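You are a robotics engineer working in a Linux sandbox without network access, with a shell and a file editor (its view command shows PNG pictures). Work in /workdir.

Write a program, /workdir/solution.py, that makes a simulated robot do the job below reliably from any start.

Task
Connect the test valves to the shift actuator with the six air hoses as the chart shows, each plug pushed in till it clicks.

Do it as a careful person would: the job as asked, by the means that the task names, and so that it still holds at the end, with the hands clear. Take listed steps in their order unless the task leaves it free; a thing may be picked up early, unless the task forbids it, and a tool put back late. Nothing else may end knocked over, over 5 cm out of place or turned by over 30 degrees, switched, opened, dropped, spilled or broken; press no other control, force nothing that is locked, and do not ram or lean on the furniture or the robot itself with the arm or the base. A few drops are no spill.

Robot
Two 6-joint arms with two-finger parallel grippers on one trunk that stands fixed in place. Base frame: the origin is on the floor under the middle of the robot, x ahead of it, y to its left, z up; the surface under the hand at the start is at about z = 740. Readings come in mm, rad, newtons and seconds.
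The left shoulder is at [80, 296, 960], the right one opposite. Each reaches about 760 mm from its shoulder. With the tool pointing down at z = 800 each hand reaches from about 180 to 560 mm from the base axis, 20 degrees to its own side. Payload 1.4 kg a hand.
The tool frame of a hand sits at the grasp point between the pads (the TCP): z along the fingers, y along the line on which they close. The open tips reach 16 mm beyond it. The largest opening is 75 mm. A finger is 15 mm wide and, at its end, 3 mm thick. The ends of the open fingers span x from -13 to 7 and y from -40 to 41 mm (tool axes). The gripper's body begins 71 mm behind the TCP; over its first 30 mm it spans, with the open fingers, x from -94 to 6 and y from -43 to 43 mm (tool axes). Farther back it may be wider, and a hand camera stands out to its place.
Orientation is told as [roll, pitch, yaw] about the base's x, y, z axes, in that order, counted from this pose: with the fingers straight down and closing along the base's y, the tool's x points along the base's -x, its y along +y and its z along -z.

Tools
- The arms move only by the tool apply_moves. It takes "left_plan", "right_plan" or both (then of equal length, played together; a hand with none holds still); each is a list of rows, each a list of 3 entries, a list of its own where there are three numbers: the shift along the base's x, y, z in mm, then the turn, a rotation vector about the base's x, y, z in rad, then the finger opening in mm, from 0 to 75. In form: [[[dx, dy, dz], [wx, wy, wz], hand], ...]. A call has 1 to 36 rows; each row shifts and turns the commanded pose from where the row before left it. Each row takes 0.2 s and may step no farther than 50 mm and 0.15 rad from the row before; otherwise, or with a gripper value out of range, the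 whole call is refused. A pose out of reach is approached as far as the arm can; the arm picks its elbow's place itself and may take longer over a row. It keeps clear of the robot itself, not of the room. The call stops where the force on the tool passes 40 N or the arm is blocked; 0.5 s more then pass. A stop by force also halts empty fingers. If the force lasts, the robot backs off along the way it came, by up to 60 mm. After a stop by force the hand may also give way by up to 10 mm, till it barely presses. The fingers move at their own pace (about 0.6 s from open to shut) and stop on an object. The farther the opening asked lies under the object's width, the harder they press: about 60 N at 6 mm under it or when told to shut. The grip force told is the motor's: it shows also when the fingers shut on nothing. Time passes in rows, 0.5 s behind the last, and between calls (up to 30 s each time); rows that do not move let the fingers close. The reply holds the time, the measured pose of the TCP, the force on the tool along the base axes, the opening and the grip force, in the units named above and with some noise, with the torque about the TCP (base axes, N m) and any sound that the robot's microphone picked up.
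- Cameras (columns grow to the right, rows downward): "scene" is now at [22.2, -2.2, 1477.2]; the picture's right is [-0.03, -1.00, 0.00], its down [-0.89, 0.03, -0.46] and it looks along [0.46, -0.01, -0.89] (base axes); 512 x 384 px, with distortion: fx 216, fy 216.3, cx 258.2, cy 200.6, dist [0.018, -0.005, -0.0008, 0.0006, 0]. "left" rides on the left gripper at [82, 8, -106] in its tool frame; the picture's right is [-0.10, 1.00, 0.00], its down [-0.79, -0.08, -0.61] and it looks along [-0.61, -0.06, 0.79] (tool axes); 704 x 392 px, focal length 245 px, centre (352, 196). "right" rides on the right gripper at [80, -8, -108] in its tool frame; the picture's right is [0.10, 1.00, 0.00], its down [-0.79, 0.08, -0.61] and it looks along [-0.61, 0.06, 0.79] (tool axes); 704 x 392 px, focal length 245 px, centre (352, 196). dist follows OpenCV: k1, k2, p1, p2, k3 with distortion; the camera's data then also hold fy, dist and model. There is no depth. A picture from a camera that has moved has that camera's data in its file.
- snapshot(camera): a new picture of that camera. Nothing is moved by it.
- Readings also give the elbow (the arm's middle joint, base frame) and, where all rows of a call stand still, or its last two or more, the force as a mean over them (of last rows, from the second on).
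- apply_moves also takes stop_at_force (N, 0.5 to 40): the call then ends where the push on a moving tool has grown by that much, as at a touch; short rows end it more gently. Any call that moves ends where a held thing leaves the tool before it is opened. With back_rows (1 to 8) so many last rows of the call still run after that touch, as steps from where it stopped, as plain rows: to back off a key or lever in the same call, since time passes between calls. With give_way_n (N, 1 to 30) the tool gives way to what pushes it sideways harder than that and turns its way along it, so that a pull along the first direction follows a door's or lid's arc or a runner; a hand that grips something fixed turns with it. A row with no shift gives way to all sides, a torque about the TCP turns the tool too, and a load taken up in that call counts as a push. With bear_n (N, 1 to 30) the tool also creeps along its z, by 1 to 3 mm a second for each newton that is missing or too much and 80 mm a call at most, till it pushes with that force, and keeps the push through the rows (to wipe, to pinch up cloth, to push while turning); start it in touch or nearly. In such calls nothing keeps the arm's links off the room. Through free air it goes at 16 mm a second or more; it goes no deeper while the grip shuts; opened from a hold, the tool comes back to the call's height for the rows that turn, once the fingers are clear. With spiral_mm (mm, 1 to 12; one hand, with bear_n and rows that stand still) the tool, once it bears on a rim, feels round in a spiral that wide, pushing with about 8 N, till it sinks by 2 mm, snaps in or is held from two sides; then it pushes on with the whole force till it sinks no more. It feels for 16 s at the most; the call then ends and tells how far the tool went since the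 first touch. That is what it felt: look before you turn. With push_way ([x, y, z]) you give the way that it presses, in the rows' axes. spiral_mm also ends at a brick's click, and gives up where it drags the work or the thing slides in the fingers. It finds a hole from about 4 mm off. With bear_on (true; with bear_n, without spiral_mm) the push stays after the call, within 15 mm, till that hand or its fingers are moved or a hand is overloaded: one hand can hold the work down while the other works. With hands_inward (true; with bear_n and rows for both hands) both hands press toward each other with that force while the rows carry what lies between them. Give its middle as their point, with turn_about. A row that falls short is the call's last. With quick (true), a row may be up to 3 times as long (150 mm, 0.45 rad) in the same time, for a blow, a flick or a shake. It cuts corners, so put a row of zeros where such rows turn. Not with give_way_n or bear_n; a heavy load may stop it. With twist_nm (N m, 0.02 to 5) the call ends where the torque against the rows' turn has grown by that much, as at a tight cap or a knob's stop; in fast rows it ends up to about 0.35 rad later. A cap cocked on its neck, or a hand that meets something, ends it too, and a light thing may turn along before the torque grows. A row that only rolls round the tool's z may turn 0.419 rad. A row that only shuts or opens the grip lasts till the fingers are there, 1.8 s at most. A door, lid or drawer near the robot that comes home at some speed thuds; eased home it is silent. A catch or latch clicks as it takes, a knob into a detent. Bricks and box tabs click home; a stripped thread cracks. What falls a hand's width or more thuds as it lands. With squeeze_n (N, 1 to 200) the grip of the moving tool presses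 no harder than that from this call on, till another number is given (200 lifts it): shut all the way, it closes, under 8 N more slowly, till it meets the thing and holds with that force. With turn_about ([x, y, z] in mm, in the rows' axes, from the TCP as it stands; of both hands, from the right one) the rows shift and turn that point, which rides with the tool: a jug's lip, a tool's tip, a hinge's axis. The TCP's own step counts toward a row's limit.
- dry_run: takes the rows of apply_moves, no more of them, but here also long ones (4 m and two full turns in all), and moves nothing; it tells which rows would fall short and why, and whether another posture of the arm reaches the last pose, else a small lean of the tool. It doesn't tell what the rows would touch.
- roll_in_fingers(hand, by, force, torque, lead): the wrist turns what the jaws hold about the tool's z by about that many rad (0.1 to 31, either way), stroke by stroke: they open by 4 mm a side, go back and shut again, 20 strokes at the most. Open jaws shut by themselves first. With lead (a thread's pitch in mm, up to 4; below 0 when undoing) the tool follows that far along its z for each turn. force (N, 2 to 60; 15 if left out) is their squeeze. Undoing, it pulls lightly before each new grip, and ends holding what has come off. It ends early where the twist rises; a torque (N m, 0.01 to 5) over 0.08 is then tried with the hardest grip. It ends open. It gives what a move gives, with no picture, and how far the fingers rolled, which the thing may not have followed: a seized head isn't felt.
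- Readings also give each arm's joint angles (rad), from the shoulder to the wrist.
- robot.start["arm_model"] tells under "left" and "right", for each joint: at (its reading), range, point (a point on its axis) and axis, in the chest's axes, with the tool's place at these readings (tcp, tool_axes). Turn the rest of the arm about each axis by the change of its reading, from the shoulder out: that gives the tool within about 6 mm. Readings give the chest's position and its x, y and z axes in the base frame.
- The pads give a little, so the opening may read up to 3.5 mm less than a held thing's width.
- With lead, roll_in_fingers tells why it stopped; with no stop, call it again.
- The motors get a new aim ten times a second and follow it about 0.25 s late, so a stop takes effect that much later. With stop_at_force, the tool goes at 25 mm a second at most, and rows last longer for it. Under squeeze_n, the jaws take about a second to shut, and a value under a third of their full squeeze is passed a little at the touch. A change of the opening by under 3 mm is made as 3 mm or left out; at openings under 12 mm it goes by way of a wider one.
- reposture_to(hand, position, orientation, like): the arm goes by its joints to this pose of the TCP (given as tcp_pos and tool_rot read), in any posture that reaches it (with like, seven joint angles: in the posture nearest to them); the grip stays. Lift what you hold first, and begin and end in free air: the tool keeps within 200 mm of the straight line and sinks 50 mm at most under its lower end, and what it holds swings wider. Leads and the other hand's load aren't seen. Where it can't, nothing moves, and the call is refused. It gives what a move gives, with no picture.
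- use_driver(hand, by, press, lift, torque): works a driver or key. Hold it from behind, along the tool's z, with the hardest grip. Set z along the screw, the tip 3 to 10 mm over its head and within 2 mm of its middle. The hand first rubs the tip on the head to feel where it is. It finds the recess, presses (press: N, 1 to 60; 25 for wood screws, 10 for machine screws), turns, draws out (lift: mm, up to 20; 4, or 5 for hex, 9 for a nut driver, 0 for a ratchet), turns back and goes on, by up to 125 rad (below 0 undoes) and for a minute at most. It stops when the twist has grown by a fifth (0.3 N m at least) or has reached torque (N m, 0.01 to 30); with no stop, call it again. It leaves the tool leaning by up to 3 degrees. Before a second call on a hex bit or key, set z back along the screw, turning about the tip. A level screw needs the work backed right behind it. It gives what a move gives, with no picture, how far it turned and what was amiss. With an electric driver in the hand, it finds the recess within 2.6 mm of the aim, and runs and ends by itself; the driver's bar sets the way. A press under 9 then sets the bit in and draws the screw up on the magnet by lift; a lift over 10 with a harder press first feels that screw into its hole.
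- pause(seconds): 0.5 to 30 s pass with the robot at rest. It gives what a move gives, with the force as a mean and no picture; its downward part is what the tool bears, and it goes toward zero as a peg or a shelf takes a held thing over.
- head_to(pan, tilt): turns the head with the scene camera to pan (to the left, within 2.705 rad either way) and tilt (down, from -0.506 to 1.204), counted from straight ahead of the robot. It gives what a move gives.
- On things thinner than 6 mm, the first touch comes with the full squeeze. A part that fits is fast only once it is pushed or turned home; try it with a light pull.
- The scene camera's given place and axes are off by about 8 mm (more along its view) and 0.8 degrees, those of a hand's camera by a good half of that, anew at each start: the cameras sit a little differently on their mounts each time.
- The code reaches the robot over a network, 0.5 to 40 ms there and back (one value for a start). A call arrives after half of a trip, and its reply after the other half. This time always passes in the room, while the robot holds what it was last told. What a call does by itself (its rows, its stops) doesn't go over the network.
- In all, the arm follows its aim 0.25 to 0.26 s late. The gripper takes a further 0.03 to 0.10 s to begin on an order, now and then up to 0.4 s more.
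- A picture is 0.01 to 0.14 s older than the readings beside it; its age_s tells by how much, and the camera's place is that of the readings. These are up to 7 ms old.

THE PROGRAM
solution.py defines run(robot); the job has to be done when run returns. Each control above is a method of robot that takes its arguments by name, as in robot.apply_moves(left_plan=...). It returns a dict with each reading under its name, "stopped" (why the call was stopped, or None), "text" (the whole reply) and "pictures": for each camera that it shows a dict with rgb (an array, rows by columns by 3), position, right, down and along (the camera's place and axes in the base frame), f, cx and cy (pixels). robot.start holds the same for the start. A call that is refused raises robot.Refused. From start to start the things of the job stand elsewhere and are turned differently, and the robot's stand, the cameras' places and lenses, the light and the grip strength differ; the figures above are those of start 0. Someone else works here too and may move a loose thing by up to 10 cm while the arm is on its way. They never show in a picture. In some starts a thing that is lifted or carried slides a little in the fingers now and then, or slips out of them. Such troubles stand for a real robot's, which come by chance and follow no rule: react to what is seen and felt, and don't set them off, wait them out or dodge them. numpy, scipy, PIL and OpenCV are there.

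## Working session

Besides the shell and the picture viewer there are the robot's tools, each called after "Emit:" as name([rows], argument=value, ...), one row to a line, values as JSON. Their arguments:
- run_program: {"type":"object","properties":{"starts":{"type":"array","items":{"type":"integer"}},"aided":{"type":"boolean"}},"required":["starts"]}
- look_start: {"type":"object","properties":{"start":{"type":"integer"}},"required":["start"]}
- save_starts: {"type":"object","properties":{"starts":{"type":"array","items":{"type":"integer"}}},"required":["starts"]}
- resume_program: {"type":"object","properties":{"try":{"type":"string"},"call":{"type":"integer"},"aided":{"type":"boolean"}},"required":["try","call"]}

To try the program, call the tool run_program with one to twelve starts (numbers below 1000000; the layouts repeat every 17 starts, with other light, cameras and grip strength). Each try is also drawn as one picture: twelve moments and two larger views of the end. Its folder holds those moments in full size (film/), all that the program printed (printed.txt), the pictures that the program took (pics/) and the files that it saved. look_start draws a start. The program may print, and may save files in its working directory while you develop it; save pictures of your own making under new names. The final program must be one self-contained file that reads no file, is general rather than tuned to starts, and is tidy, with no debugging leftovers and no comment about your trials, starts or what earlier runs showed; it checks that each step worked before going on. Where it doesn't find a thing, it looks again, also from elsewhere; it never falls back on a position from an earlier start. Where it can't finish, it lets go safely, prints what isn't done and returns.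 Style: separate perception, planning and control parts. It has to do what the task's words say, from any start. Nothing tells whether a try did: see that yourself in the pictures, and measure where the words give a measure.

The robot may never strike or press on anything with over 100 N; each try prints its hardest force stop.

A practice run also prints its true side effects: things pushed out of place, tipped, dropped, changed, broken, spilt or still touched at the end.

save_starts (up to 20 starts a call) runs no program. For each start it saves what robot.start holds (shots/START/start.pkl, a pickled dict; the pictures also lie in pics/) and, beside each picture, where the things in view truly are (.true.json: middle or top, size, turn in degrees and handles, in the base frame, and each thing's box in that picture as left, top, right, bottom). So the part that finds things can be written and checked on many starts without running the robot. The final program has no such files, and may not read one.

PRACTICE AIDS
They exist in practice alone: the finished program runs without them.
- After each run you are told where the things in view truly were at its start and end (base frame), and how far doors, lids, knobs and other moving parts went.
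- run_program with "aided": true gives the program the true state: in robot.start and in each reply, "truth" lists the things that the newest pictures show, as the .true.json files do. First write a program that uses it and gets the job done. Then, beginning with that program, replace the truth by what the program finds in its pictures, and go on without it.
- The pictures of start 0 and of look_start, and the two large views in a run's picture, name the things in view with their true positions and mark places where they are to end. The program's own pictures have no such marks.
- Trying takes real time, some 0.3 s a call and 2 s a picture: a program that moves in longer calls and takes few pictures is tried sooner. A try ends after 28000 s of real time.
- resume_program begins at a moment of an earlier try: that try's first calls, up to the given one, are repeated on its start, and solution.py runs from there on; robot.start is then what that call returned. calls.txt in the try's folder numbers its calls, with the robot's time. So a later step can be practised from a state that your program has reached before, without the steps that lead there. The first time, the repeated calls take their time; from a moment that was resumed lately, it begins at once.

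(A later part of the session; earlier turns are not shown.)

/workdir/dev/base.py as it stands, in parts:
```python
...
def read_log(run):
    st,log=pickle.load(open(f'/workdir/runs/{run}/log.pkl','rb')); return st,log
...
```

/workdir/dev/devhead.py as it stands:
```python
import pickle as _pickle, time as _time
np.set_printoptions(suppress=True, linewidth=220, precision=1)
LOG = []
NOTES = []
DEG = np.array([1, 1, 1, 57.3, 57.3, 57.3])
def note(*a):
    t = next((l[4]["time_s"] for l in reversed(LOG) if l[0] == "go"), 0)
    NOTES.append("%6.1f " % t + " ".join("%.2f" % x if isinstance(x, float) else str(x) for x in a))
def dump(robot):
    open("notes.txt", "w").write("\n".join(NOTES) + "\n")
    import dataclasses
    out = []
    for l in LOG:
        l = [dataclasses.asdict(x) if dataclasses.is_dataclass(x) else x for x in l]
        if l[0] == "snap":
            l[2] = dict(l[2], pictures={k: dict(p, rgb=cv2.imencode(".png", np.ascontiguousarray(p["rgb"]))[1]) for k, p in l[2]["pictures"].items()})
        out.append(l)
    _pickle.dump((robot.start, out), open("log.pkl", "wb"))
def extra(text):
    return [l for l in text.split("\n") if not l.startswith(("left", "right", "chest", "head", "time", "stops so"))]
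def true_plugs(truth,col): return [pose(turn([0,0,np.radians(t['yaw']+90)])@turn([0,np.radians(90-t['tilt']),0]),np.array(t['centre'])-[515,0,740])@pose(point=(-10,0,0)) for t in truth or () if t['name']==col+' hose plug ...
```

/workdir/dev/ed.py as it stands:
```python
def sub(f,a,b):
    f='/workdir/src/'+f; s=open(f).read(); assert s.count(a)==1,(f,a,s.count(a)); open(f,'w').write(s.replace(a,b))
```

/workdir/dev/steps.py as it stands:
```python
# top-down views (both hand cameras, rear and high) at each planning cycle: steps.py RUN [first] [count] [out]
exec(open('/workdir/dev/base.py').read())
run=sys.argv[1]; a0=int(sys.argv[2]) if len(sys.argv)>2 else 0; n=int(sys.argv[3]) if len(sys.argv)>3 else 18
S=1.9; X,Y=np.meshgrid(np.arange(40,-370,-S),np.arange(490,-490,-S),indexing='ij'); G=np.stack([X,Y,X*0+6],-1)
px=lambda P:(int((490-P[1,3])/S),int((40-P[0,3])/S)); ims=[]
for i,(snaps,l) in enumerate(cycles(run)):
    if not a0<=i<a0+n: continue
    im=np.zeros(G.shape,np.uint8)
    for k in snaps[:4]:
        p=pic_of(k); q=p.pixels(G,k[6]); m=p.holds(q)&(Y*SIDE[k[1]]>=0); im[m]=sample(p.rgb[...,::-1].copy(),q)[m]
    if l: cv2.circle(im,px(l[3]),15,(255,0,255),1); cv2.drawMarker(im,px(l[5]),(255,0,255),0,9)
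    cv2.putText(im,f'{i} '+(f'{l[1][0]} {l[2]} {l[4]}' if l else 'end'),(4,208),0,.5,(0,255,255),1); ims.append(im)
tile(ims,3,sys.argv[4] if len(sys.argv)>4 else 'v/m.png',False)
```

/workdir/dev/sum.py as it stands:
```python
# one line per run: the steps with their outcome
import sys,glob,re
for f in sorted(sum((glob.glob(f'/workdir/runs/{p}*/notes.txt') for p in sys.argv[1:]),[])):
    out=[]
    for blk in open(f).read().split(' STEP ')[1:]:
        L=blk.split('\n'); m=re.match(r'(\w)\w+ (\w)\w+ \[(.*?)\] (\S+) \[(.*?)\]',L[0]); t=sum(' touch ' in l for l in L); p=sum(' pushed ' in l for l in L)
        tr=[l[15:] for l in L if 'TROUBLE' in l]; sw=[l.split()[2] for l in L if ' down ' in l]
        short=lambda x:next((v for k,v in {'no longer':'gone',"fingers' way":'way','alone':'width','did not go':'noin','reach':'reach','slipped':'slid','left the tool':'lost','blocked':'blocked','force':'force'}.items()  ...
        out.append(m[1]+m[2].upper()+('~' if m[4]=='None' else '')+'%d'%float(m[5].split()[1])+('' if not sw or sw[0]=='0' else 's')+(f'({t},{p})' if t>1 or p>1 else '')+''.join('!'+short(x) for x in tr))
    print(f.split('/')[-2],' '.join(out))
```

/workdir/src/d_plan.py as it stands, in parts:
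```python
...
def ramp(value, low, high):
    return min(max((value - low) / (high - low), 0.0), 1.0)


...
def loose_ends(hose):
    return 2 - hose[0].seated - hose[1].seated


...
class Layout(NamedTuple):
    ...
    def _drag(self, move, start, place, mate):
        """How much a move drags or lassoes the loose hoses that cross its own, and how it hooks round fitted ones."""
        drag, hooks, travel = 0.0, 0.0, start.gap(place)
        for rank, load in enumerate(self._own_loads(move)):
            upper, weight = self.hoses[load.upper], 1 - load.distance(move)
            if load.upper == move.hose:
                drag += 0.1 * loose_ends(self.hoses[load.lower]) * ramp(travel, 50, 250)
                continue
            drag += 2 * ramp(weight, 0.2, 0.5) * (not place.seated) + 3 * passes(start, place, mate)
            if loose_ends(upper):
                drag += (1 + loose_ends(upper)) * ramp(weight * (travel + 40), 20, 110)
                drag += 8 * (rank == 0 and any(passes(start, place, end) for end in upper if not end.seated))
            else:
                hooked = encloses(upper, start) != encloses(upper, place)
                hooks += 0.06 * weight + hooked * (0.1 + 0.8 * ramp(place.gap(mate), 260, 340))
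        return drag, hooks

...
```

Emit:
run_program(starts=[343,345,346,348,354,355,356,352], aided=true)

```text
start 343: the program ran to its end; ended at 859 s after 465 calls; force stops 0; side effects: none; picture: runs/036_start343/film.png
truly, at the start (base frame, mm): blue air hose middle [293.0, 80.0, 744.0]; blue hose plug middle [410.0, 144.0, 748.0], turned -84.0 degrees; blue hose plug middle [425.0, 64.0, 748.0], turned -81.0 degrees; green air hose middle [281.0, -95.0, 743.0]; green hose plug middle [380.0, -5.0, 748.0], turned -65.0 degrees; green hose plug middle [414.0, -78.0, 748.0], turned -65.0 degrees; red air hose middle [352.0, 379.0, 743.0]; red hose plug middle [485.0, 391.0, 748.0], turned -102.0 degrees; red hose plug middle [468.0, 312.0, 748.0], turned -102.0 degrees; yellow air hose middle [250.0, -207.0, 743.0]; yellow hose plug middle [367.0, -142.0, 748.0], turned -78.0 degrees; yellow hose plug middle [383.0, -220.0, 748.0], turned -78.0 degrees; white air hose middle [303.0, 155.0, 743.0]; white hose plug middle [435.0, 180.0, 748.0], turned -98.0 degrees; white hose plug middle [423.0, 102.0, 748.0], turned -89.0 degrees; orange air hose middle [346.0, -361.0, 743.0]
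truly, at the end (base frame, mm): blue air hose middle [438.0, 82.0, 762.0]; blue hose plug middle [508.0, 250.0, 780.0], turned -89.0 degrees; blue hose plug middle [508.0, -51.0, 780.0], turned -90.0 degrees; green air hose middle [426.0, 39.0, 756.0]; green hose plug middle [508.0, 210.0, 780.0], turned -90.0 degrees; green hose plug middle [508.0, -131.0, 780.0], turned -90.0 degrees; red air hose middle [419.0, 46.0, 764.0]; red hose plug middle [508.0, -89.0, 780.0], turned -90.0 degrees; red hose plug middle [508.0, 170.0, 780.0], turned -90.0 degrees; yellow air hose middle [421.0, -41.0, 768.0]; yellow hose plug middle [508.0, 130.0, 780.0], turned -89.0 degrees; yellow hose plug middle [508.0, -211.0, 780.0], turned -90.0 degrees; white air hose middle [424.0, -80.0, 758.0]; white hose plug middle [508.0, 90.0, 780.0], turned -90.0 degrees; white hose plug middle [508.0, -249.0, 780.0], turned -90.0 degrees; orange air hose middle [405.0, -63.0, 773.0]
All six hoses are connected.

start 345: the program ran to its end; ended at 701 s after 408 calls; force stops 0; side effects: none; picture: runs/036_start345/film.png
truly, at the start (base frame, mm): blue air hose middle [285.0, 169.0, 744.0]; blue hose plug middle [410.0, 215.0, 748.0], turned -87.0 degrees; blue hose plug middle [414.0, 137.0, 748.0], turned -91.0 degrees; green air hose middle [321.0, -81.0, 743.0]; green hose plug middle [446.0, -33.0, 748.0], turned -86.0 degrees; green hose plug middle [451.0, -113.0, 748.0], turned -86.0 degrees; red air hose middle [361.0, 373.0, 743.0]; red hose plug middle [494.0, 358.0, 748.0], turned -114.0 degrees; red hose plug middle [461.0, 285.0, 748.0], turned -114.0 degrees; yellow air hose middle [301.0, -200.0, 743.0]; yellow hose plug middle [427.0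, -155.0, 748.0], turned -87.0 degrees; yellow hose plug middle [431.0, -235.0, 748.0], turned -87.0 degrees; white air hose middle [287.0, 75.0, 744.0]; white hose plug middle [420.0, 88.0, 748.0], turned -99.0 degrees; white hose plug middle [404.0, 9.0, 748.0], turned -101.0 degrees; orange air hose middle [308.0, -355.0, 743.0]
truly, at the end (base frame, mm): blue air hose middle [409.0, 100.0, 756.0]; blue hose plug middle [508.0, 250.0, 780.0], turned -90.0 degrees; blue hose plug middle [508.0, -51.0, 780.0], turned -90.0 degrees; green air hose middle [423.0, 40.0, 761.0]; green hose plug middle [508.0, 210.0, 780.0], turned -90.0 degrees; green hose plug middle [508.0, -131.0, 780.0], turned -90.0 degrees; red air hose middle [409.0, 43.0, 772.0]; red hose plug middle [508.0, -89.0, 780.0], turned -90.0 degrees; red hose plug middle [508.0, 170.0, 780.0], turned -90.0 degrees; yellow air hose middle [468.0, -65.0, 779.0]; yellow hose plug middle [508.0, 130.0, 780.0], turned -89.0 degrees; yellow hose plug middle [508.0, -211.0, 780.0], turned -91.0 degrees; white air hose middle [423.0, -79.0, 759.0]; white hose plug middle [508.0, 90.0, 780.0], turned -90.0 degrees; white hose plug middle [508.0, -249.0, 780.0], turned -90.0 degrees; orange air hose middle [414.0, -63.0, 765.0]
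All six hoses are connected.

start 346: the program ran to its end; ended at 842 s after 494 calls; force stops 0; side effects: none; picture: runs/036_start346/film.png
truly, at the start (base frame, mm): blue air hose middle [276.0, 212.0, 743.0]; blue hose plug middle [407.0, 235.0, 748.0], turned -98.0 degrees; blue hose plug middle [397.0, 155.0, 748.0], turned -98.0 degrees; green air hose middle [253.0, 57.0, 743.0]; green hose plug middle [386.0, 65.0, 748.0], turned -104.0 degrees; green hose plug middle [367.0, -12.0, 748.0], turned -104.0 degrees; red air hose middle [327.0, 399.0, 743.0]; red hose plug middle [461.0, 401.0, 748.0], turned -107.0 degrees; red hose plug middle [438.0, 324.0, 748.0], turned -107.0 degrees; yellow air hose middle [341.0, -66.0, 743.0]; yellow hose plug middle [474.0, -55.0, 748.0], turned -103.0 degrees; yellow hose plug middle [457.0, -133.0, 748.0], turned -103.0 degrees; white air hose middle [343.0, 96.0, 744.0]; white hose plug middle [468.0, 143.0, 748.0], turned -90.0 degrees; white hose plug middle [468.0, 63.0, 748.0], turned -90.0 degrees; orange air hose middle [335.0, -256.0, 743.0]
truly, at the end (base frame, mm): blue air hose middle [410.0, 103.0, 758.0]; blue hose plug middle [508.0, 250.0, 780.0], turned -90.0 degrees; blue hose plug middle [508.0, -51.0, 780.0], turned -90.0 degrees; green air hose middle [447.0, 36.0, 765.0]; green hose plug middle [508.0, 209.0, 780.0], turned -89.0 degrees; green hose plug middle [507.0, -131.0, 780.0], turned -91.0 degrees; red air hose middle [408.0, 43.0, 772.0]; red hose plug middle [508.0, -89.0, 780.0], turned -91.0 degrees; red hose plug middle [508.0, 170.0, 780.0], turned -90.0 degrees; yellow air hose middle [422.0, -39.0, 759.0]; yellow hose plug middle [508.0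, 130.0, 780.0], turned -90.0 degrees; yellow hose plug middle [508.0, -211.0, 780.0], turned -91.0 degrees; white air hose middle [424.0, -78.0, 757.0]; white hose plug middle [507.0, 90.0, 780.0], turned -90.0 degrees; white hose plug middle [507.0, -249.0, 780.0], turned -91.0 degrees; orange air hose middle [406.0, -63.0, 772.0]
All six hoses are connected.

start 348: the program ran to its end; ended at 921 s after 499 calls; force stops 0; side effects: none; picture: runs/036_start348/film.png
truly, at the start (base frame, mm): blue air hose middle [345.0, 252.0, 743.0]; blue hose plug middle [465.0, 311.0, 748.0], turned -80.0 degrees; blue hose plug middle [477.0, 232.0, 748.0], turned -81.0 degrees; green air hose middle [252.0, 17.0, 743.0]; green hose plug middle [383.0, 39.0, 748.0], turned -98.0 degrees; green hose plug middle [372.0, -40.0, 748.0], turned -98.0 degrees; red air hose middle [419.0, 354.0, 743.0]; red hose plug middle [538.0, 414.0, 748.0], turned -81.0 degrees; red hose plug middle [551.0, 335.0, 748.0], turned -81.0 degrees; yellow air hose middle [355.0, -137.0, 744.0]; yellow hose plug middle [475.0, -69.0, 748.0], turned -106.0 degrees; yellow hose plug middle [453.0, -146.0, 748.0], turned -106.0 degrees; white air hose middle [293.0, 127.0, 743.0]; white hose plug middle [412.0, 187.0, 748.0], turned -81.0 degrees; white hose plug middle [424.0, 108.0, 748.0], turned -81.0 degrees; orange air hose middle [270.0, -274.0, 743.0]
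truly, at the end (base frame, mm): blue air hose middle [418.0, 99.0, 768.0]; blue hose plug middle [508.0, -51.0, 780.0], turned -90.0 degrees; blue hose plug middle [508.0, 250.0, 780.0], turned -90.0 degrees; green air hose middle [425.0, 38.0, 756.0]; green hose plug middle [508.0, 210.0, 780.0], turned -90.0 degrees; green hose plug middle [508.0, -131.0, 780.0], turned -90.0 degrees; red air hose middle [403.0, 49.0, 768.0]; red hose plug middle [508.0, -89.0, 780.0], turned -90.0 degrees; red hose plug middle [508.0, 170.0, 780.0], turned -90.0 degrees; yellow air hose middle [428.0, -48.0, 757.0]; yellow hose plug middle [508.0, 130.0, 780.0], turned -90.0 degrees; yellow hose plug middle [508.0, -211.0, 780.0], turned -90.0 degrees; white air hose middle [427.0, -79.0, 766.0]; white hose plug middle [508.0, -249.0, 780.0], turned -90.0 degrees; white hose plug middle [508.0, 90.0, 780.0], turned -90.0 degrees; orange air hose middle [392.0, -63.0, 762.0]
All six hoses are connected.

start 354: the program ran to its end; ended at 938 s after 560 calls; force stops 0; side effects: none; picture: runs/036_start354/film.png
truly, at the start (base frame, mm): blue air hose middle [281.0, 196.0, 743.0]; blue hose plug middle [408.0, 238.0, 748.0], turned -89.0 degrees; blue hose plug middle [409.0, 158.0, 748.0], turned -89.0 degrees; green air hose middle [249.0, 21.0, 744.0]; green hose plug middle [370.0, 69.0, 748.0], turned -87.0 degrees; green hose plug middle [381.0, -10.0, 748.0], turned -86.0 degrees; red air hose middle [363.0, 377.0, 743.0]; red hose plug middle [495.0, 395.0, 748.0], turned -99.0 degrees; red hose plug middle [482.0, 316.0, 748.0], turned -99.0 degrees; yellow air hose middle [321.0, -51.0, 743.0]; yellow hose plug middle [454.0, -54.0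, 748.0], turned -109.0 degrees; yellow hose plug middle [429.0, -130.0, 748.0], turned -109.0 degrees; white air hose middle [334.0, 54.0, 743.0]; white hose plug middle [456.0, 108.0, 748.0], turned -84.0 degrees; white hose plug middle [465.0, 28.0, 748.0], turned -84.0 degrees; orange air hose middle [380.0, -399.0, 743.0]
truly, at the end (base frame, mm): blue air hose middle [412.0, 102.0, 754.0]; blue hose plug middle [508.0, 250.0, 780.0], turned -90.0 degrees; blue hose plug middle [508.0, -51.0, 780.0], turned -90.0 degrees; green air hose middle [425.0, 40.0, 758.0]; green hose plug middle [508.0, 210.0, 780.0], turned -89.0 degrees; green hose plug middle [508.0, -131.0, 780.0], turned -90.0 degrees; red air hose middle [408.0, 43.0, 771.0]; red hose plug middle [508.0, -89.0, 780.0], turned -90.0 degrees; red hose plug middle [508.0, 170.0, 780.0], turned -90.0 degrees; yellow air hose middle [423.0, -41.0, 758.0]; yellow hose plug middle [508.0, 130.0, 780.0], turned -90.0 degrees; yellow hose plug middle [508.0, -211.0, 780.0], turned -90.0 degrees; white air hose middle [460.0, -52.0, 771.0]; white hose plug middle [507.0, 90.0, 780.0], turned -90.0 degrees; white hose plug middle [507.0, -249.0, 780.0], turned -91.0 degrees; orange air hose middle [413.0, -65.0, 764.0]
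All six hoses are connected.

start 355: the program ran to its end; ended at 1804 s after 1029 calls; force stops 1, the hardest at 41 N; side effects: air blue hose was torn off its end; picture: runs/036_start355/film.png
truly, at the start (base frame, mm): blue air hose middle [306.0, 64.0, 745.0]; blue hose plug middle [416.0, 146.0, 748.0], turned -70.0 degrees; blue hose plug middle [436.0, 62.0, 748.0], turned -71.0 degrees; green air hose middle [280.0, -21.0, 745.0]; green hose plug middle [413.0, -24.0, 748.0], turned -105.0 degrees; green hose plug middle [388.0, -100.0, 748.0], turned -112.0 degrees; red air hose middle [462.0, 453.0, 743.0]; red hose plug middle [589.0, 409.0, 748.0], turned -127.0 degrees; red hose plug middle [541.0, 345.0, 748.0], turned -127.0 degrees; yellow air hose middle [335.0, -89.0, 743.0]; yellow hose plug middle [469.0, -81.0, 748.0], turned -104.0 degrees; yellow hose plug middle [449.0, -158.0, 748.0], turned -104.0 degrees; white air hose middle [320.0, 65.0, 745.0]; white hose plug middle [453.0, 103.0, 748.0], turned -90.0 degrees; white hose plug middle [441.0, 19.0, 748.0], turned -94.0 degrees; orange air hose middle [343.0, -298.0, 743.0]
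truly, at the end (base frame, mm): blue air hose middle [408.0, 10.0, 768.0]; blue hose plug middle [508.0, -51.0, 780.0], turned -90.0 degrees; blue hose plug middle [488.0, 48.0, 748.0], turned 171.0 degrees; green air hose middle [450.0, 34.0, 763.0]; green hose plug middle [508.0, 209.0, 780.0], turned -88.0 degrees; green hose plug middle [508.0, -131.0, 780.0], turned -90.0 degrees; red air hose middle [405.0, 32.0, 765.0]; red hose plug middle [507.0, -89.0, 780.0], turned -89.0 degrees; red hose plug middle [506.0, 169.0, 780.0], turned -89.0 degrees; yellow air hose middle [442.0, -38.0, 766.0]; yellow hose plug middle [507.0, 130.0, 780.0], turned -91.0 degrees; yellow hose plug middle [508.0, -211.0, 780.0], turned -90.0 degrees; white air hose middle [450.0, -61.0, 769.0]; white hose plug middle [507.0, 90.0, 780.0], turned -90.0 degrees; white hose plug middle [507.0, -249.0, 780.0], turned -91.0 degrees; orange air hose middle [394.0, -60.0, 768.0]
Not seen to be connected: valve 1

start 356: the program ran to its end; ended at 995 s after 597 calls; force stops 0; side effects: none; picture: runs/036_start356/film.png
truly, at the start (base frame, mm): blue air hose middle [277.0, 190.0, 743.0]; blue hose plug middle [407.0, 221.0, 748.0], turned -94.0 degrees; blue hose plug middle [401.0, 141.0, 748.0], turned -94.0 degrees; green air hose middle [344.0, 19.0, 743.0]; green hose plug middle [468.0, 66.0, 748.0], turned -87.0 degrees; green hose plug middle [473.0, -14.0, 748.0], turned -87.0 degrees; red air hose middle [327.0, 367.0, 743.0]; red hose plug middle [456.0, 400.0, 748.0], turned -93.0 degrees; red hose plug middle [452.0, 320.0, 748.0], turned -93.0 degrees; yellow air hose middle [282.0, -91.0, 743.0]; yellow hose plug middle [414.0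, -67.0, 748.0], turned -97.0 degrees; yellow hose plug middle [404.0, -146.0, 748.0], turned -97.0 degrees; white air hose middle [276.0, 69.0, 744.0]; white hose plug middle [409.0, 80.0, 748.0], turned -103.0 degrees; white hose plug middle [391.0, 2.0, 748.0], turned -103.0 degrees; orange air hose middle [254.0, -278.0, 743.0]
truly, at the end (base frame, mm): blue air hose middle [407.0, 100.0, 758.0]; blue hose plug middle [508.0, 249.0, 780.0], turned -88.0 degrees; blue hose plug middle [508.0, -51.0, 780.0], turned -92.0 degrees; green air hose middle [425.0, 40.0, 758.0]; green hose plug middle [508.0, 210.0, 780.0], turned -90.0 degrees; green hose plug middle [508.0, -131.0, 780.0], turned -90.0 degrees; red air hose middle [410.0, 53.0, 770.0]; red hose plug middle [507.0, -89.0, 780.0], turned -91.0 degrees; red hose plug middle [508.0, 170.0, 780.0], turned -90.0 degrees; yellow air hose middle [439.0, -52.0, 768.0]; yellow hose plug middle [507.0, 130.0, 780.0], turned -90.0 degrees; yellow hose plug middle [508.0, -211.0, 780.0], turned -91.0 degrees; white air hose middle [431.0, -83.0, 758.0]; white hose plug middle [506.0, 90.0, 780.0], turned -89.0 degrees; white hose plug middle [508.0, -249.0, 780.0], turned -91.0 degrees; orange air hose middle [417.0, -63.0, 768.0]
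All six hoses are connected.

start 352: the program ran to its end; ended at 707 s after 423 calls; force stops 0; side effects: none; picture: runs/036_start352/film.png
truly, at the start (base frame, mm): blue air hose middle [295.0, 188.0, 744.0]; blue hose plug middle [425.0, 218.0, 748.0], turned -92.0 degrees; blue hose plug middle [419.0, 137.0, 748.0], turned -96.0 degrees; green air hose middle [255.0, -78.0, 743.0]; green hose plug middle [369.0, -5.0, 748.0], turned -70.0 degrees; green hose plug middle [387.0, -82.0, 748.0], turned -75.0 degrees; red air hose middle [377.0, 281.0, 743.0]; red hose plug middle [459.0, 386.0, 748.0], turned -55.0 degrees; red hose plug middle [505.0, 321.0, 748.0], turned -55.0 degrees; yellow air hose middle [259.0, -209.0, 743.0]; yellow hose plug middle [388.0, -167.0, 748.0], turned -87.0 degrees; yellow hose plug middle [384.0, -245.0, 748.0], turned -93.0 degrees; white air hose middle [319.0, 44.0, 743.0]; white hose plug middle [441.0, 83.0, 748.0], turned -84.0 degrees; white hose plug middle [450.0, 4.0, 748.0], turned -84.0 degrees; orange air hose middle [332.0, -305.0, 743.0]
truly, at the end (base frame, mm): blue air hose middle [409.0, 100.0, 758.0]; blue hose plug middle [508.0, 250.0, 780.0], turned -90.0 degrees; blue hose plug middle [508.0, -51.0, 780.0], turned -90.0 degrees; green air hose middle [425.0, 38.0, 760.0]; green hose plug middle [508.0, 210.0, 780.0], turned -90.0 degrees; green hose plug middle [508.0, -131.0, 780.0], turned -90.0 degrees; red air hose middle [419.0, 48.0, 765.0]; red hose plug middle [508.0, -89.0, 780.0], turned -90.0 degrees; red hose plug middle [508.0, 170.0, 780.0], turned -90.0 degrees; yellow air hose middle [421.0, -40.0, 767.0]; yellow hose plug middle [508.0, 130.0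, 780.0], turned -90.0 degrees; yellow hose plug middle [508.0, -211.0, 780.0], turned -90.0 degrees; white air hose middle [423.0, -79.0, 758.0]; white hose plug middle [508.0, 90.0, 780.0], turned -90.0 degrees; white hose plug middle [508.0, -249.0, 780.0], turned -90.0 degrees; orange air hose middle [405.0, -63.0, 772.0]
All six hoses are connected.
```

```bash
cd /workdir; python dev/sum.py 036; python dev/steps.py 036_start355 0 21 v/m.png
```

```text
036_start343 lB250 lB~270 rG-131 lW~30 lW90 rW-249(2,1) lG210 lB~-34 rB~-50 lB-51 lR170 lR-89 rY-211 rY130 rO-169 rO50
036_start345 lB250 rG-131 rG~-110 lB-51 lW90 lG210 lR170(2,1) rY-211 lY130 rW-249s(2,1) rO-169 rO50 lR-89
036_start346 lB250(2,1) lW90 rY-211 rY~-60 rG-131 rW-249 lB~130 lG210 rY~0s lB-51 lR170 lY130s!slid rO-169(2,1) lY130 lR-89 rO50
036_start348 lB250 lW~170 rO~-370 rG~-10 rY-211(2,1) lY130(2,1) rG-131 lW90 rW-249 lG210 lB-51 lR170 rO-169 rO50 lR-89
036_start352 lB250 rG-131 lW90 rW-249 lB~-10 lG210 rB-51(2,1) lR170 lR-89 rY-211(2,1) lY130(2,1) rO-169 rO50
036_start354 lW90 lB250(2,1) lB~270 rG~-90 rW-249(2,1) lG210(4,7) rG-131 lY130(5,6) rY-211 lB-51(2,3) lR170 rO-169 rO50 lR-89
036_start355 rG-131 rW-249 lW90 rB~130 lB250(4,2) lG210s(6,3) lB~-10!gone rY-211(2,1) lB~-10!gone lB~-27 lY130!way lR170(2,1) lY130 lR-89 rB-51!gone rO-169(6,6) lB~-39!gone rO50 rB-51!width lB~-4!lost lB~-8 lB-51!way lB-51!width lB~-23 rB-51s!way rB-51!way lB~-26!gone rB-51s!lost lB~61 lB~49 lB~48 lB-51s
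036_start356 lB250 rY-211(2,1) lW90 lY130 rW-249s(2,1) rG-131s lB-51 lG210s!way rO-169 lR170 lR-89 rO50 lG210s!way lG210s!way lG210!way lG~144!the fingers did not close lG210s!width lG~133!the fingers did not close lG210s!way lG~136 lG210(2,1)
```

View /workdir/v/m.png

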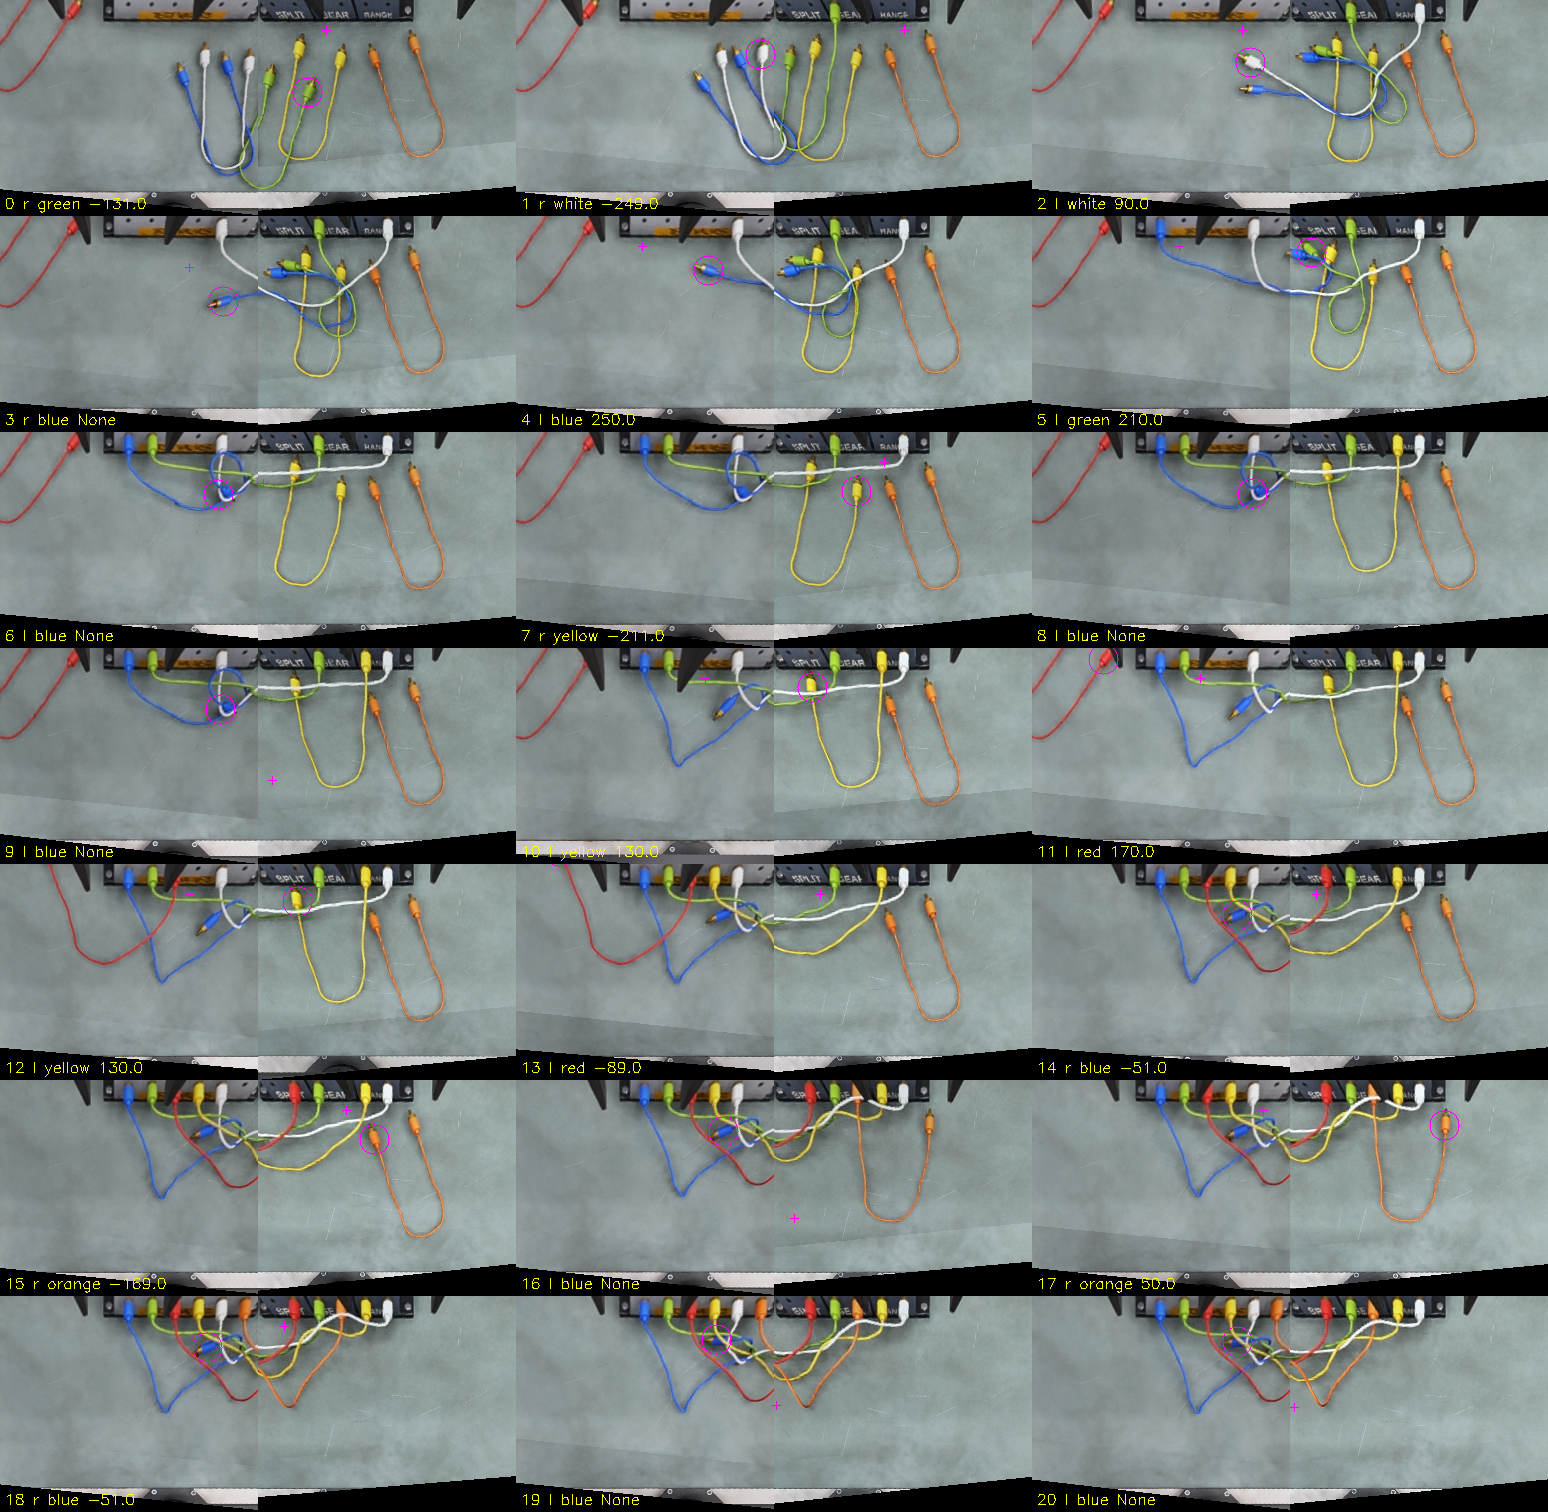

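```bash
cd /workdir && grep -h " plan " runs/036_start355/notes.txt | head -7 | cut -c1-250; python - <<'E'
exec(open('/workdir/dev/base.py').read())
st,log=read_log('036_start355')
for l in log:
    if l[0]=='step': s=(l[1],l[2],l[4])
    if l[0]=='go' and l[4]['time_s']>900:
        e=[x for x in extra(l[4]['text']) if 'snap' not in x]; F=np.array(l[4][l[1]+'_ft_force'])
        if (e and s[1]=='blue') or np.linalg.norm(F)>20: print(l[4]['time_s'],s,l[4][l[1]+'_tcp_pos'],F,[x[:110] for x in e])
E
grep -h "STEP\|hose \|TROUBLE" runs/036_start355/notes.txt | tail -32 | cut -c1-130
```

```text
  81.6 plan 27.48 Gr-131 Wr-249 Br-51 Wl90 Bl250 Gl210 Rr170 Yl130 Yr-211 Rl-89 Ol-169 Or50 | b<w0.2/0.3 b<w0.8/0.8 g<b0.2/0.7 g<w0.4/0.6 y<g0.5/0.7 w<b0.5/0.4 w<g0.7/0.3
 143.9 plan 28.37 Wr-249 Br-51 Wl90 Bl250 Gl210 Rr170 Yl130 Yr-211 Rl-89 Ol-169 Or50 | b<g0.5/0.4 b<w0.2/0.3 b<w0.8/0.8 g<b0.2/0.7 g<w0.3/0.6 y<g0.4/0.4 w<b0.5/0.4 w<g0.7/0.3
 199.9 plan 27.30 Wl90 Br-51 Bl~250 Bl250 Yl130 Gl~170 Gl210 Rr170 Yr-211 Rl-89 Ol-169 Or50 | b<w0.2/0.3 b<w0.7/0.7 g<w0.3/0.8 g<w0.7/0.6 g<w0.9/0.7 y<b0.0/0.9 y<b0.2/0.3 y<b0.8/0.5 y<g0.9/0.8 y<g1.0/0.9 y<w0.3/0.4 y<w0.8/0.6 w<b0.4/0.4 w<g0.7/0.8
 252.7 plan 22.89 Bl~130 Bl250 Gl~130 Gl210 Br-51 Yl130 Yr-211 Rr170 Rl-89 Ol-169 Or50 | b<w0.2/0.5 b<w0.7/0.5 g<w0.3/0.5 g<w0.8/0.5 y<b0.0/0.9 y<b0.2/0.4 y<b0.8/0.5 y<g0.8/0.6 y<g1.0/0.9 y<w0.1/0.5 y<w1.0/0.5
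 314.7 plan 16.03 Bl250 Gl~130 Gl210 Yl130 Yr-211 Br-51 Rr170 Rl-89 Ol-169 Or50 | b<w0.7/0.5 g<w0.3/0.5 g<w0.8/0.5 y<g0.8/0.5 y<g1.0/0.3 y<w0.2/0.5
 392.3 plan 27.91 Gl210 Yl130 Rr170 Yr-211 Br-51 Rl-89 Ol-169 Or50 | b<w0.5/0.5 b<w0.7/0.5 b<w0.9/0.5 g<b0.0/0.9 g<w0.1/0.5 g<w0.2/0.5 g<w0.7/0.5 g<w0.9/0.5 y<b0.1/0.8 y<g0.0/0.0 y<w0.1/0.5 y<w0.1/0.5
 534.1 plan 10.77 Br~-10 Rr170 Yr-211 Yl130 Br-51 Ol-169 Or50 Rl-89 | y<g0.0/0.5
1007.1 ('right', 'orange', -169.0) [481.6, -168.0, 794.2] [-19.3  -4.4   5.2] []
1039.2 ('right', 'orange', -169.0) [480.0, -167.4, 794.8] [-19.8  -4.5   5.2] []
1226.5 ('left', 'blue', None) [396.4, 27.9, 772.4] [ 0.2 -0.3  0.1] ['stopped in row 9 (left hand): the held thing left the tool; the commanded pose is now the measured one']
1645.9 ('right', 'blue', -51.0) [487.0, -73.1, 789.2] [-0.6  0.6  0.3] ['heard: rip', 'stopped in row 5 (right hand): the held thing left the tool; the commanded pose is now the measured one']
1673.4 ('left', 'blue', None) [312.5, 54.0, 762.7] [0.5 0.9 1.1] ['heard: pop']
1699.3 ('left', 'blue', None) [427.0, 93.9, 779.1] [14.2 17.   6.3] []
1730.4 ('left', 'blue', None) [406.8, 83.3, 771.6] [13.4 15.   5.6] []
 971.2 STEP right orange [ -73.7 -221.4] -169.00 [ -17. -169.] (0.55, 0, False) 
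1085.7 STEP left blue [-57.3  96.2] None [-223.   -39.2] (0.0, 0.0, True) PULL [-30.9  40.6]
1095.9 TROUBLE the hose is no longer where it was
1112.0 STEP right orange [ -47. -294.] 50.00 [-17.  50.] (0.55, 0, False) 
1153.8 STEP right blue [-57.5  96.6] -51.00 [-17. -51.] (0.55, -0.25, False) 
1173.7 TROUBLE the fingers did not close on the plug alone
1211.0 STEP left blue [-43.2 108.2] None [-168.5   -4.3] (0.0, 0.0, False) PULL [-77.   61.3]
1223.9 hose 1.10 4.68 [-1.9  1.4  4.4]
1226.5 TROUBLE stopped in row 9 (left hand): the held thing left the tool; the commanded pose is now the measured one
1262.1 STEP left blue [-46.1 100.4] None [-171.1   -8.5] (0.0, 0.0, False) PULL [-80.5  50.6]
1275.5 hose 4.30 5.90 [1.3 1.1 5.3]
1308.7 STEP left blue [-95.5  99.9] -51.00 [-17. -51.] (0.55, 0, False) 
1351.4 TROUBLE something is in the fingers' way
1366.8 STEP left blue [-79.4 100.2] -51.00 [-17. -51.] (0.55, 0, False) 
1393.2 TROUBLE the fingers did not close on the plug alone
1414.8 STEP left blue [-70.4 101.3] None [-176.1  -23.1] (0.0, 0.0, True) PULL [-109.7   19.2]
1429.2 hose 2.50 0.29 [ 1.5 -2.   2.7]
1451.8 STEP right blue [-75.5  97.7] -51.00 [-17. -51.] (0.55, 0, False) 
1488.4 TROUBLE something is in the fingers' way
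1504.0 STEP right blue [-85.8  99.2] -51.00 [-17. -51.] (0.55, 0, False) 
1541.3 TROUBLE something is in the fingers' way
1565.7 STEP left blue [-90.7  96. ] None [-165.2  -26.2] (0.0, 0.0, False) PULL [-98.6  12.2]
1575.4 TROUBLE the hose is no longer where it was
1598.4 STEP right blue [-90.  97.] -51.00 [-17. -51.] (0.55, 0, False) 
1645.9 TROUBLE stopped in row 5 (right hand): the held thing left the tool; the commanded pose is now the measured one
1660.1 STEP left blue [-25.1  57.6] None [-203.5   61. ] (0.0, 0.0, False) PULL [-92.1 175.8]
1669.5 hose 1.90 -2.26 [-1.2  0.   2.4]
1686.5 STEP left blue [-25.1  57.4] None [-180.9   49.8] (0.0, 0.0, False) PULL [-84.  138.9]
1695.3 hose 2.50 14.96 [-2.2  2.   8.9]
1712.6 STEP left blue [-24.6  57.7] None [-188.5   48.6] (0.0, 0.0, False) PULL [-91.7 139.3]
1726.3 hose 4.80 2.47 [-1.6  1.3  5.3]
1744.0 STEP left blue [-86.1 115.7] -51.00 [-17. -51.] (0.55, 0, False) 
```

```bash
cd /workdir && awk '$1>1620 && $1<1647' runs/036_start355/notes.txt | grep -v " look " | cut -c1-200; python - <<'E'
exec(open('dev/ed.py').read())
sub('d_plan.py',"drag += (1 + loose_ends(upper)) * ramp(weight * (travel + 40), 20, 110)","drag += (4 * loose_ends(upper) - 2) * ramp(weight * (travel + 40), 20, 110)")
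E
python dev/t64.py 036_start355:0,1 034_start49:0,1,2,3 034_start100:0,1,2,3 035_start168:0,1,2,3 035_start134:0,1,2 2>&1 | cut -c1-250 | grep -v "^03.*'" 
```

```text
1626.5 hover 0.50 cover None [(0, 0), (12, 0), (-12, 11)] -1.00 [14.3  1.2  0.1 -0.   0.  21.3] [ -4.9  -0.8  -0.1   1.9   0.6 -20.4]
1633.2 near 0.67 [ 0.1  0.  -2.   0.1  0.  -0.6] [ -4.8  -0.8  -2.1   2.    0.6 -21. ] tool [-1.2  2.9 -0.3  0.1  0.1  0.7]
1636.3 down 0 [-2.8 -1.9 -2.4  0.4 -0.3 -0.4]
1638.0 width 14.70
1643.9 held 0.74 tip [-26.8  64.4  72.1] axis [14.3  3.1] grip [-10.6  -0.6  14.4] [-2.2 -0.7  0.9 16.8  4.3  0.4] F [-3.2 12.  -3.5] 14.80 0 free [-4.5 -4.5]
1645.9 TROUBLE stopped in row 5 (right hand): the held thing left the tool; the commanded pose is now the measured one
    plan 30.43 Wl90 Bl250 Gr-131 Wr-249 Br-51 Gl210 Rr170 Yl130 Yr-211 Rl-89 Ol-169 Or50 | b<w0.2/0.3 b<w0.8/0.8 g<b0.2/0.7 g<w0.4/0.6 y<g0.5/0.7 w<b0.5/0.4 w<g0.7/0.3
    plan 31.37 Wr-249 Br-51 Wl90 Bl250 Gl210 Rr170 Yl130 Yr-211 Rl-89 Ol-169 Or50 | b<g0.5/0.4 b<w0.2/0.3 b<w0.8/0.8 g<b0.2/0.7 g<w0.3/0.6 y<g0.4/0.4 w<b0.5/0.4 w<g0.7/0.3
    plan 30.59 Wl90 Bl250 Gr-131 Wr-249 Br-51 Gl210 Rr170 Yl130 Yr-211 Rl-89 Ol-169 Or50 | b<w0.2/0.3 b<w0.8/0.8 g<b0.2/0.7 g<w0.4/0.6 y<g0.5/0.7 w<b0.5/0.4 w<g0.7/0.3
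    plan 27.39 Bl250 Yr-211 Yl130 Br-51 Gr-131 Ol-169 Gl210 Rr170 Or50 Wr-249 Rl-89 | b<w0.2/0.4 b<w0.8/0.8 g<b0.2/0.7 g<w0.3/0.6 w<b0.4/0.3 w<g0.7/0.3
    plan 23.72 Gr-131 Wr-249 Br-51 Gl210 Yl130 Rr170 Yr-211 Rl-89 Ol-169 Or50 | b<w0.2/0.4 b<w0.8/0.8 g<b0.2/0.7 g<w0.4/0.6 y<g0.2/1.0 w<b0.5/0.3 w<g0.7/0.3
    plan 23.11 Gr-131 Wr-249 Br-51 Gl210 Rr170 Yl130 Rl-89 Ol-169 Or50 | b<g0.5/0.4 b<w0.2/0.4 b<w0.8/0.8 g<b0.2/0.7 g<w0.3/0.6 y<g0.2/1.0 w<b0.5/0.3 w<g0.7/0.3
    plan 27.29 Yr-211 Wl90 Yl130 Gr-131 Wr-249 Br-51 Bl250 Gl210 Rr170 Rl-89 Ol-169 Or50 | b<w0.2/0.3 b<w0.8/0.8 g<b0.2/0.7 g<y0.7/0.5 g<w0.4/0.6 w<g0.6/0.3
    plan 27.91 Bl250 Yr-211 Yl130 Br-51 Gr-131 Gl210 Rr170 Ol50 Wr-249 Or-169 Rl-89 | b<w0.2/0.4 b<w0.8/0.8 g<b0.2/0.7 g<w0.3/0.6 w<b0.4/0.3 w<g0.7/0.3
    plan 21.31 Gr-131 Wr-249 Br-51 Gl210 Rr170 Yl130 Yr-211 Rl-89 Ol-169 Or50 | b<w0.2/0.4 b<w0.8/0.8 g<b0.2/0.7 g<w0.3/0.6 y<g0.2/1.0 w<g0.7/0.3
    plan 18.72 Gr-131 Wr-249 Br-51 Gl210 Rr170 Yl130 Rl-89 Ol-169 Or50 | b<w0.2/0.4 b<w0.8/0.8 g<b0.2/0.7 g<w0.3/0.6 y<g0.2/1.0
    plan 30.52 Wl90 Bl250 Gr-131 Wr-249 Br-51 Gl210 Rr170 Yl130 Yr-211 Rl-89 Ol-169 Or50 | b<w0.2/0.3 b<w0.8/0.8 g<b0.2/0.7 g<w0.4/0.6 y<g0.5/0.7 w<b0.5/0.4 w<g0.7/0.3
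    plan 27.26 Bl250 Gr-131 Wr-249 Br-51 Gl210 Rr170 Yl130 Yr-211 Rl-89 Ol-169 Or50 | b<w0.2/0.3 b<w0.8/0.8 g<b0.2/0.7 g<w0.3/0.6 y<g0.5/0.7 w<b0.4/0.3 w<g0.7/0.3
    plan 19.24 Gr-131 Wr-249 Br-51 Gl210 Rr170 Yl130 Yr-211 Rl-89 Ol-169 Or50 | b<w0.2/0.4 b<w0.8/0.8 g<b0.2/0.7 g<w0.3/0.6 y<g0.2/1.0
    plan 22.71 Gr-131 Wr-249 Br-51 Gl210 Rr170 Yl130 Ol50 Yr-211 Rl-89 | b<w0.2/0.4 b<w0.8/0.8 g<b0.2/0.7 g<w0.3/0.6 y<g0.2/1.0
    plan 30.50 Wl90 Bl250 Gr-131 Wr-249 Br-51 Gl210 Rr170 Yl130 Yr-211 Rl-89 Ol-169 Or50 | b<w0.2/0.3 b<w0.8/0.8 g<b0.2/0.7 g<w0.4/0.6 w<b0.5/0.4 w<g0.7/0.3
    plan 27.31 Bl250 Yr-211 Yl130 Br-51 Gr-131 Gl210 Rr170 Ol-169 Or50 Wr-249 Rl-89 | b<w0.2/0.4 b<w0.8/0.8 g<b0.2/0.7 g<w0.4/0.6 w<b0.4/0.3 w<g0.7/0.3
    plan 23.67 Gr-131 Wr-249 Br-51 Gl210 Yl130 Rr170 Yr-211 Rl-89 Ol-169 Or50 | b<w0.2/0.4 b<w0.8/0.8 g<b0.2/0.7 g<w0.3/0.6 y<g0.2/1.0 w<b0.5/0.3 w<g0.7/0.3
```

```bash
cd /workdir; ls; wc -l src/*.py; ls runs | tail -5
```

```text
dev
pics
runs
shots
solution.py
src
start0
v
   107 src/a_head.py
   222 src/b_face.py
   107 src/b_rig.py
   307 src/c_plug.py
    71 src/c_trail.py
   486 src/d_plan.py
   238 src/e_arm.py
   263 src/f_hand.py
   178 src/g_job.py
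  1979 total
036_start348
036_start352
036_start354
036_start355
036_start356
```

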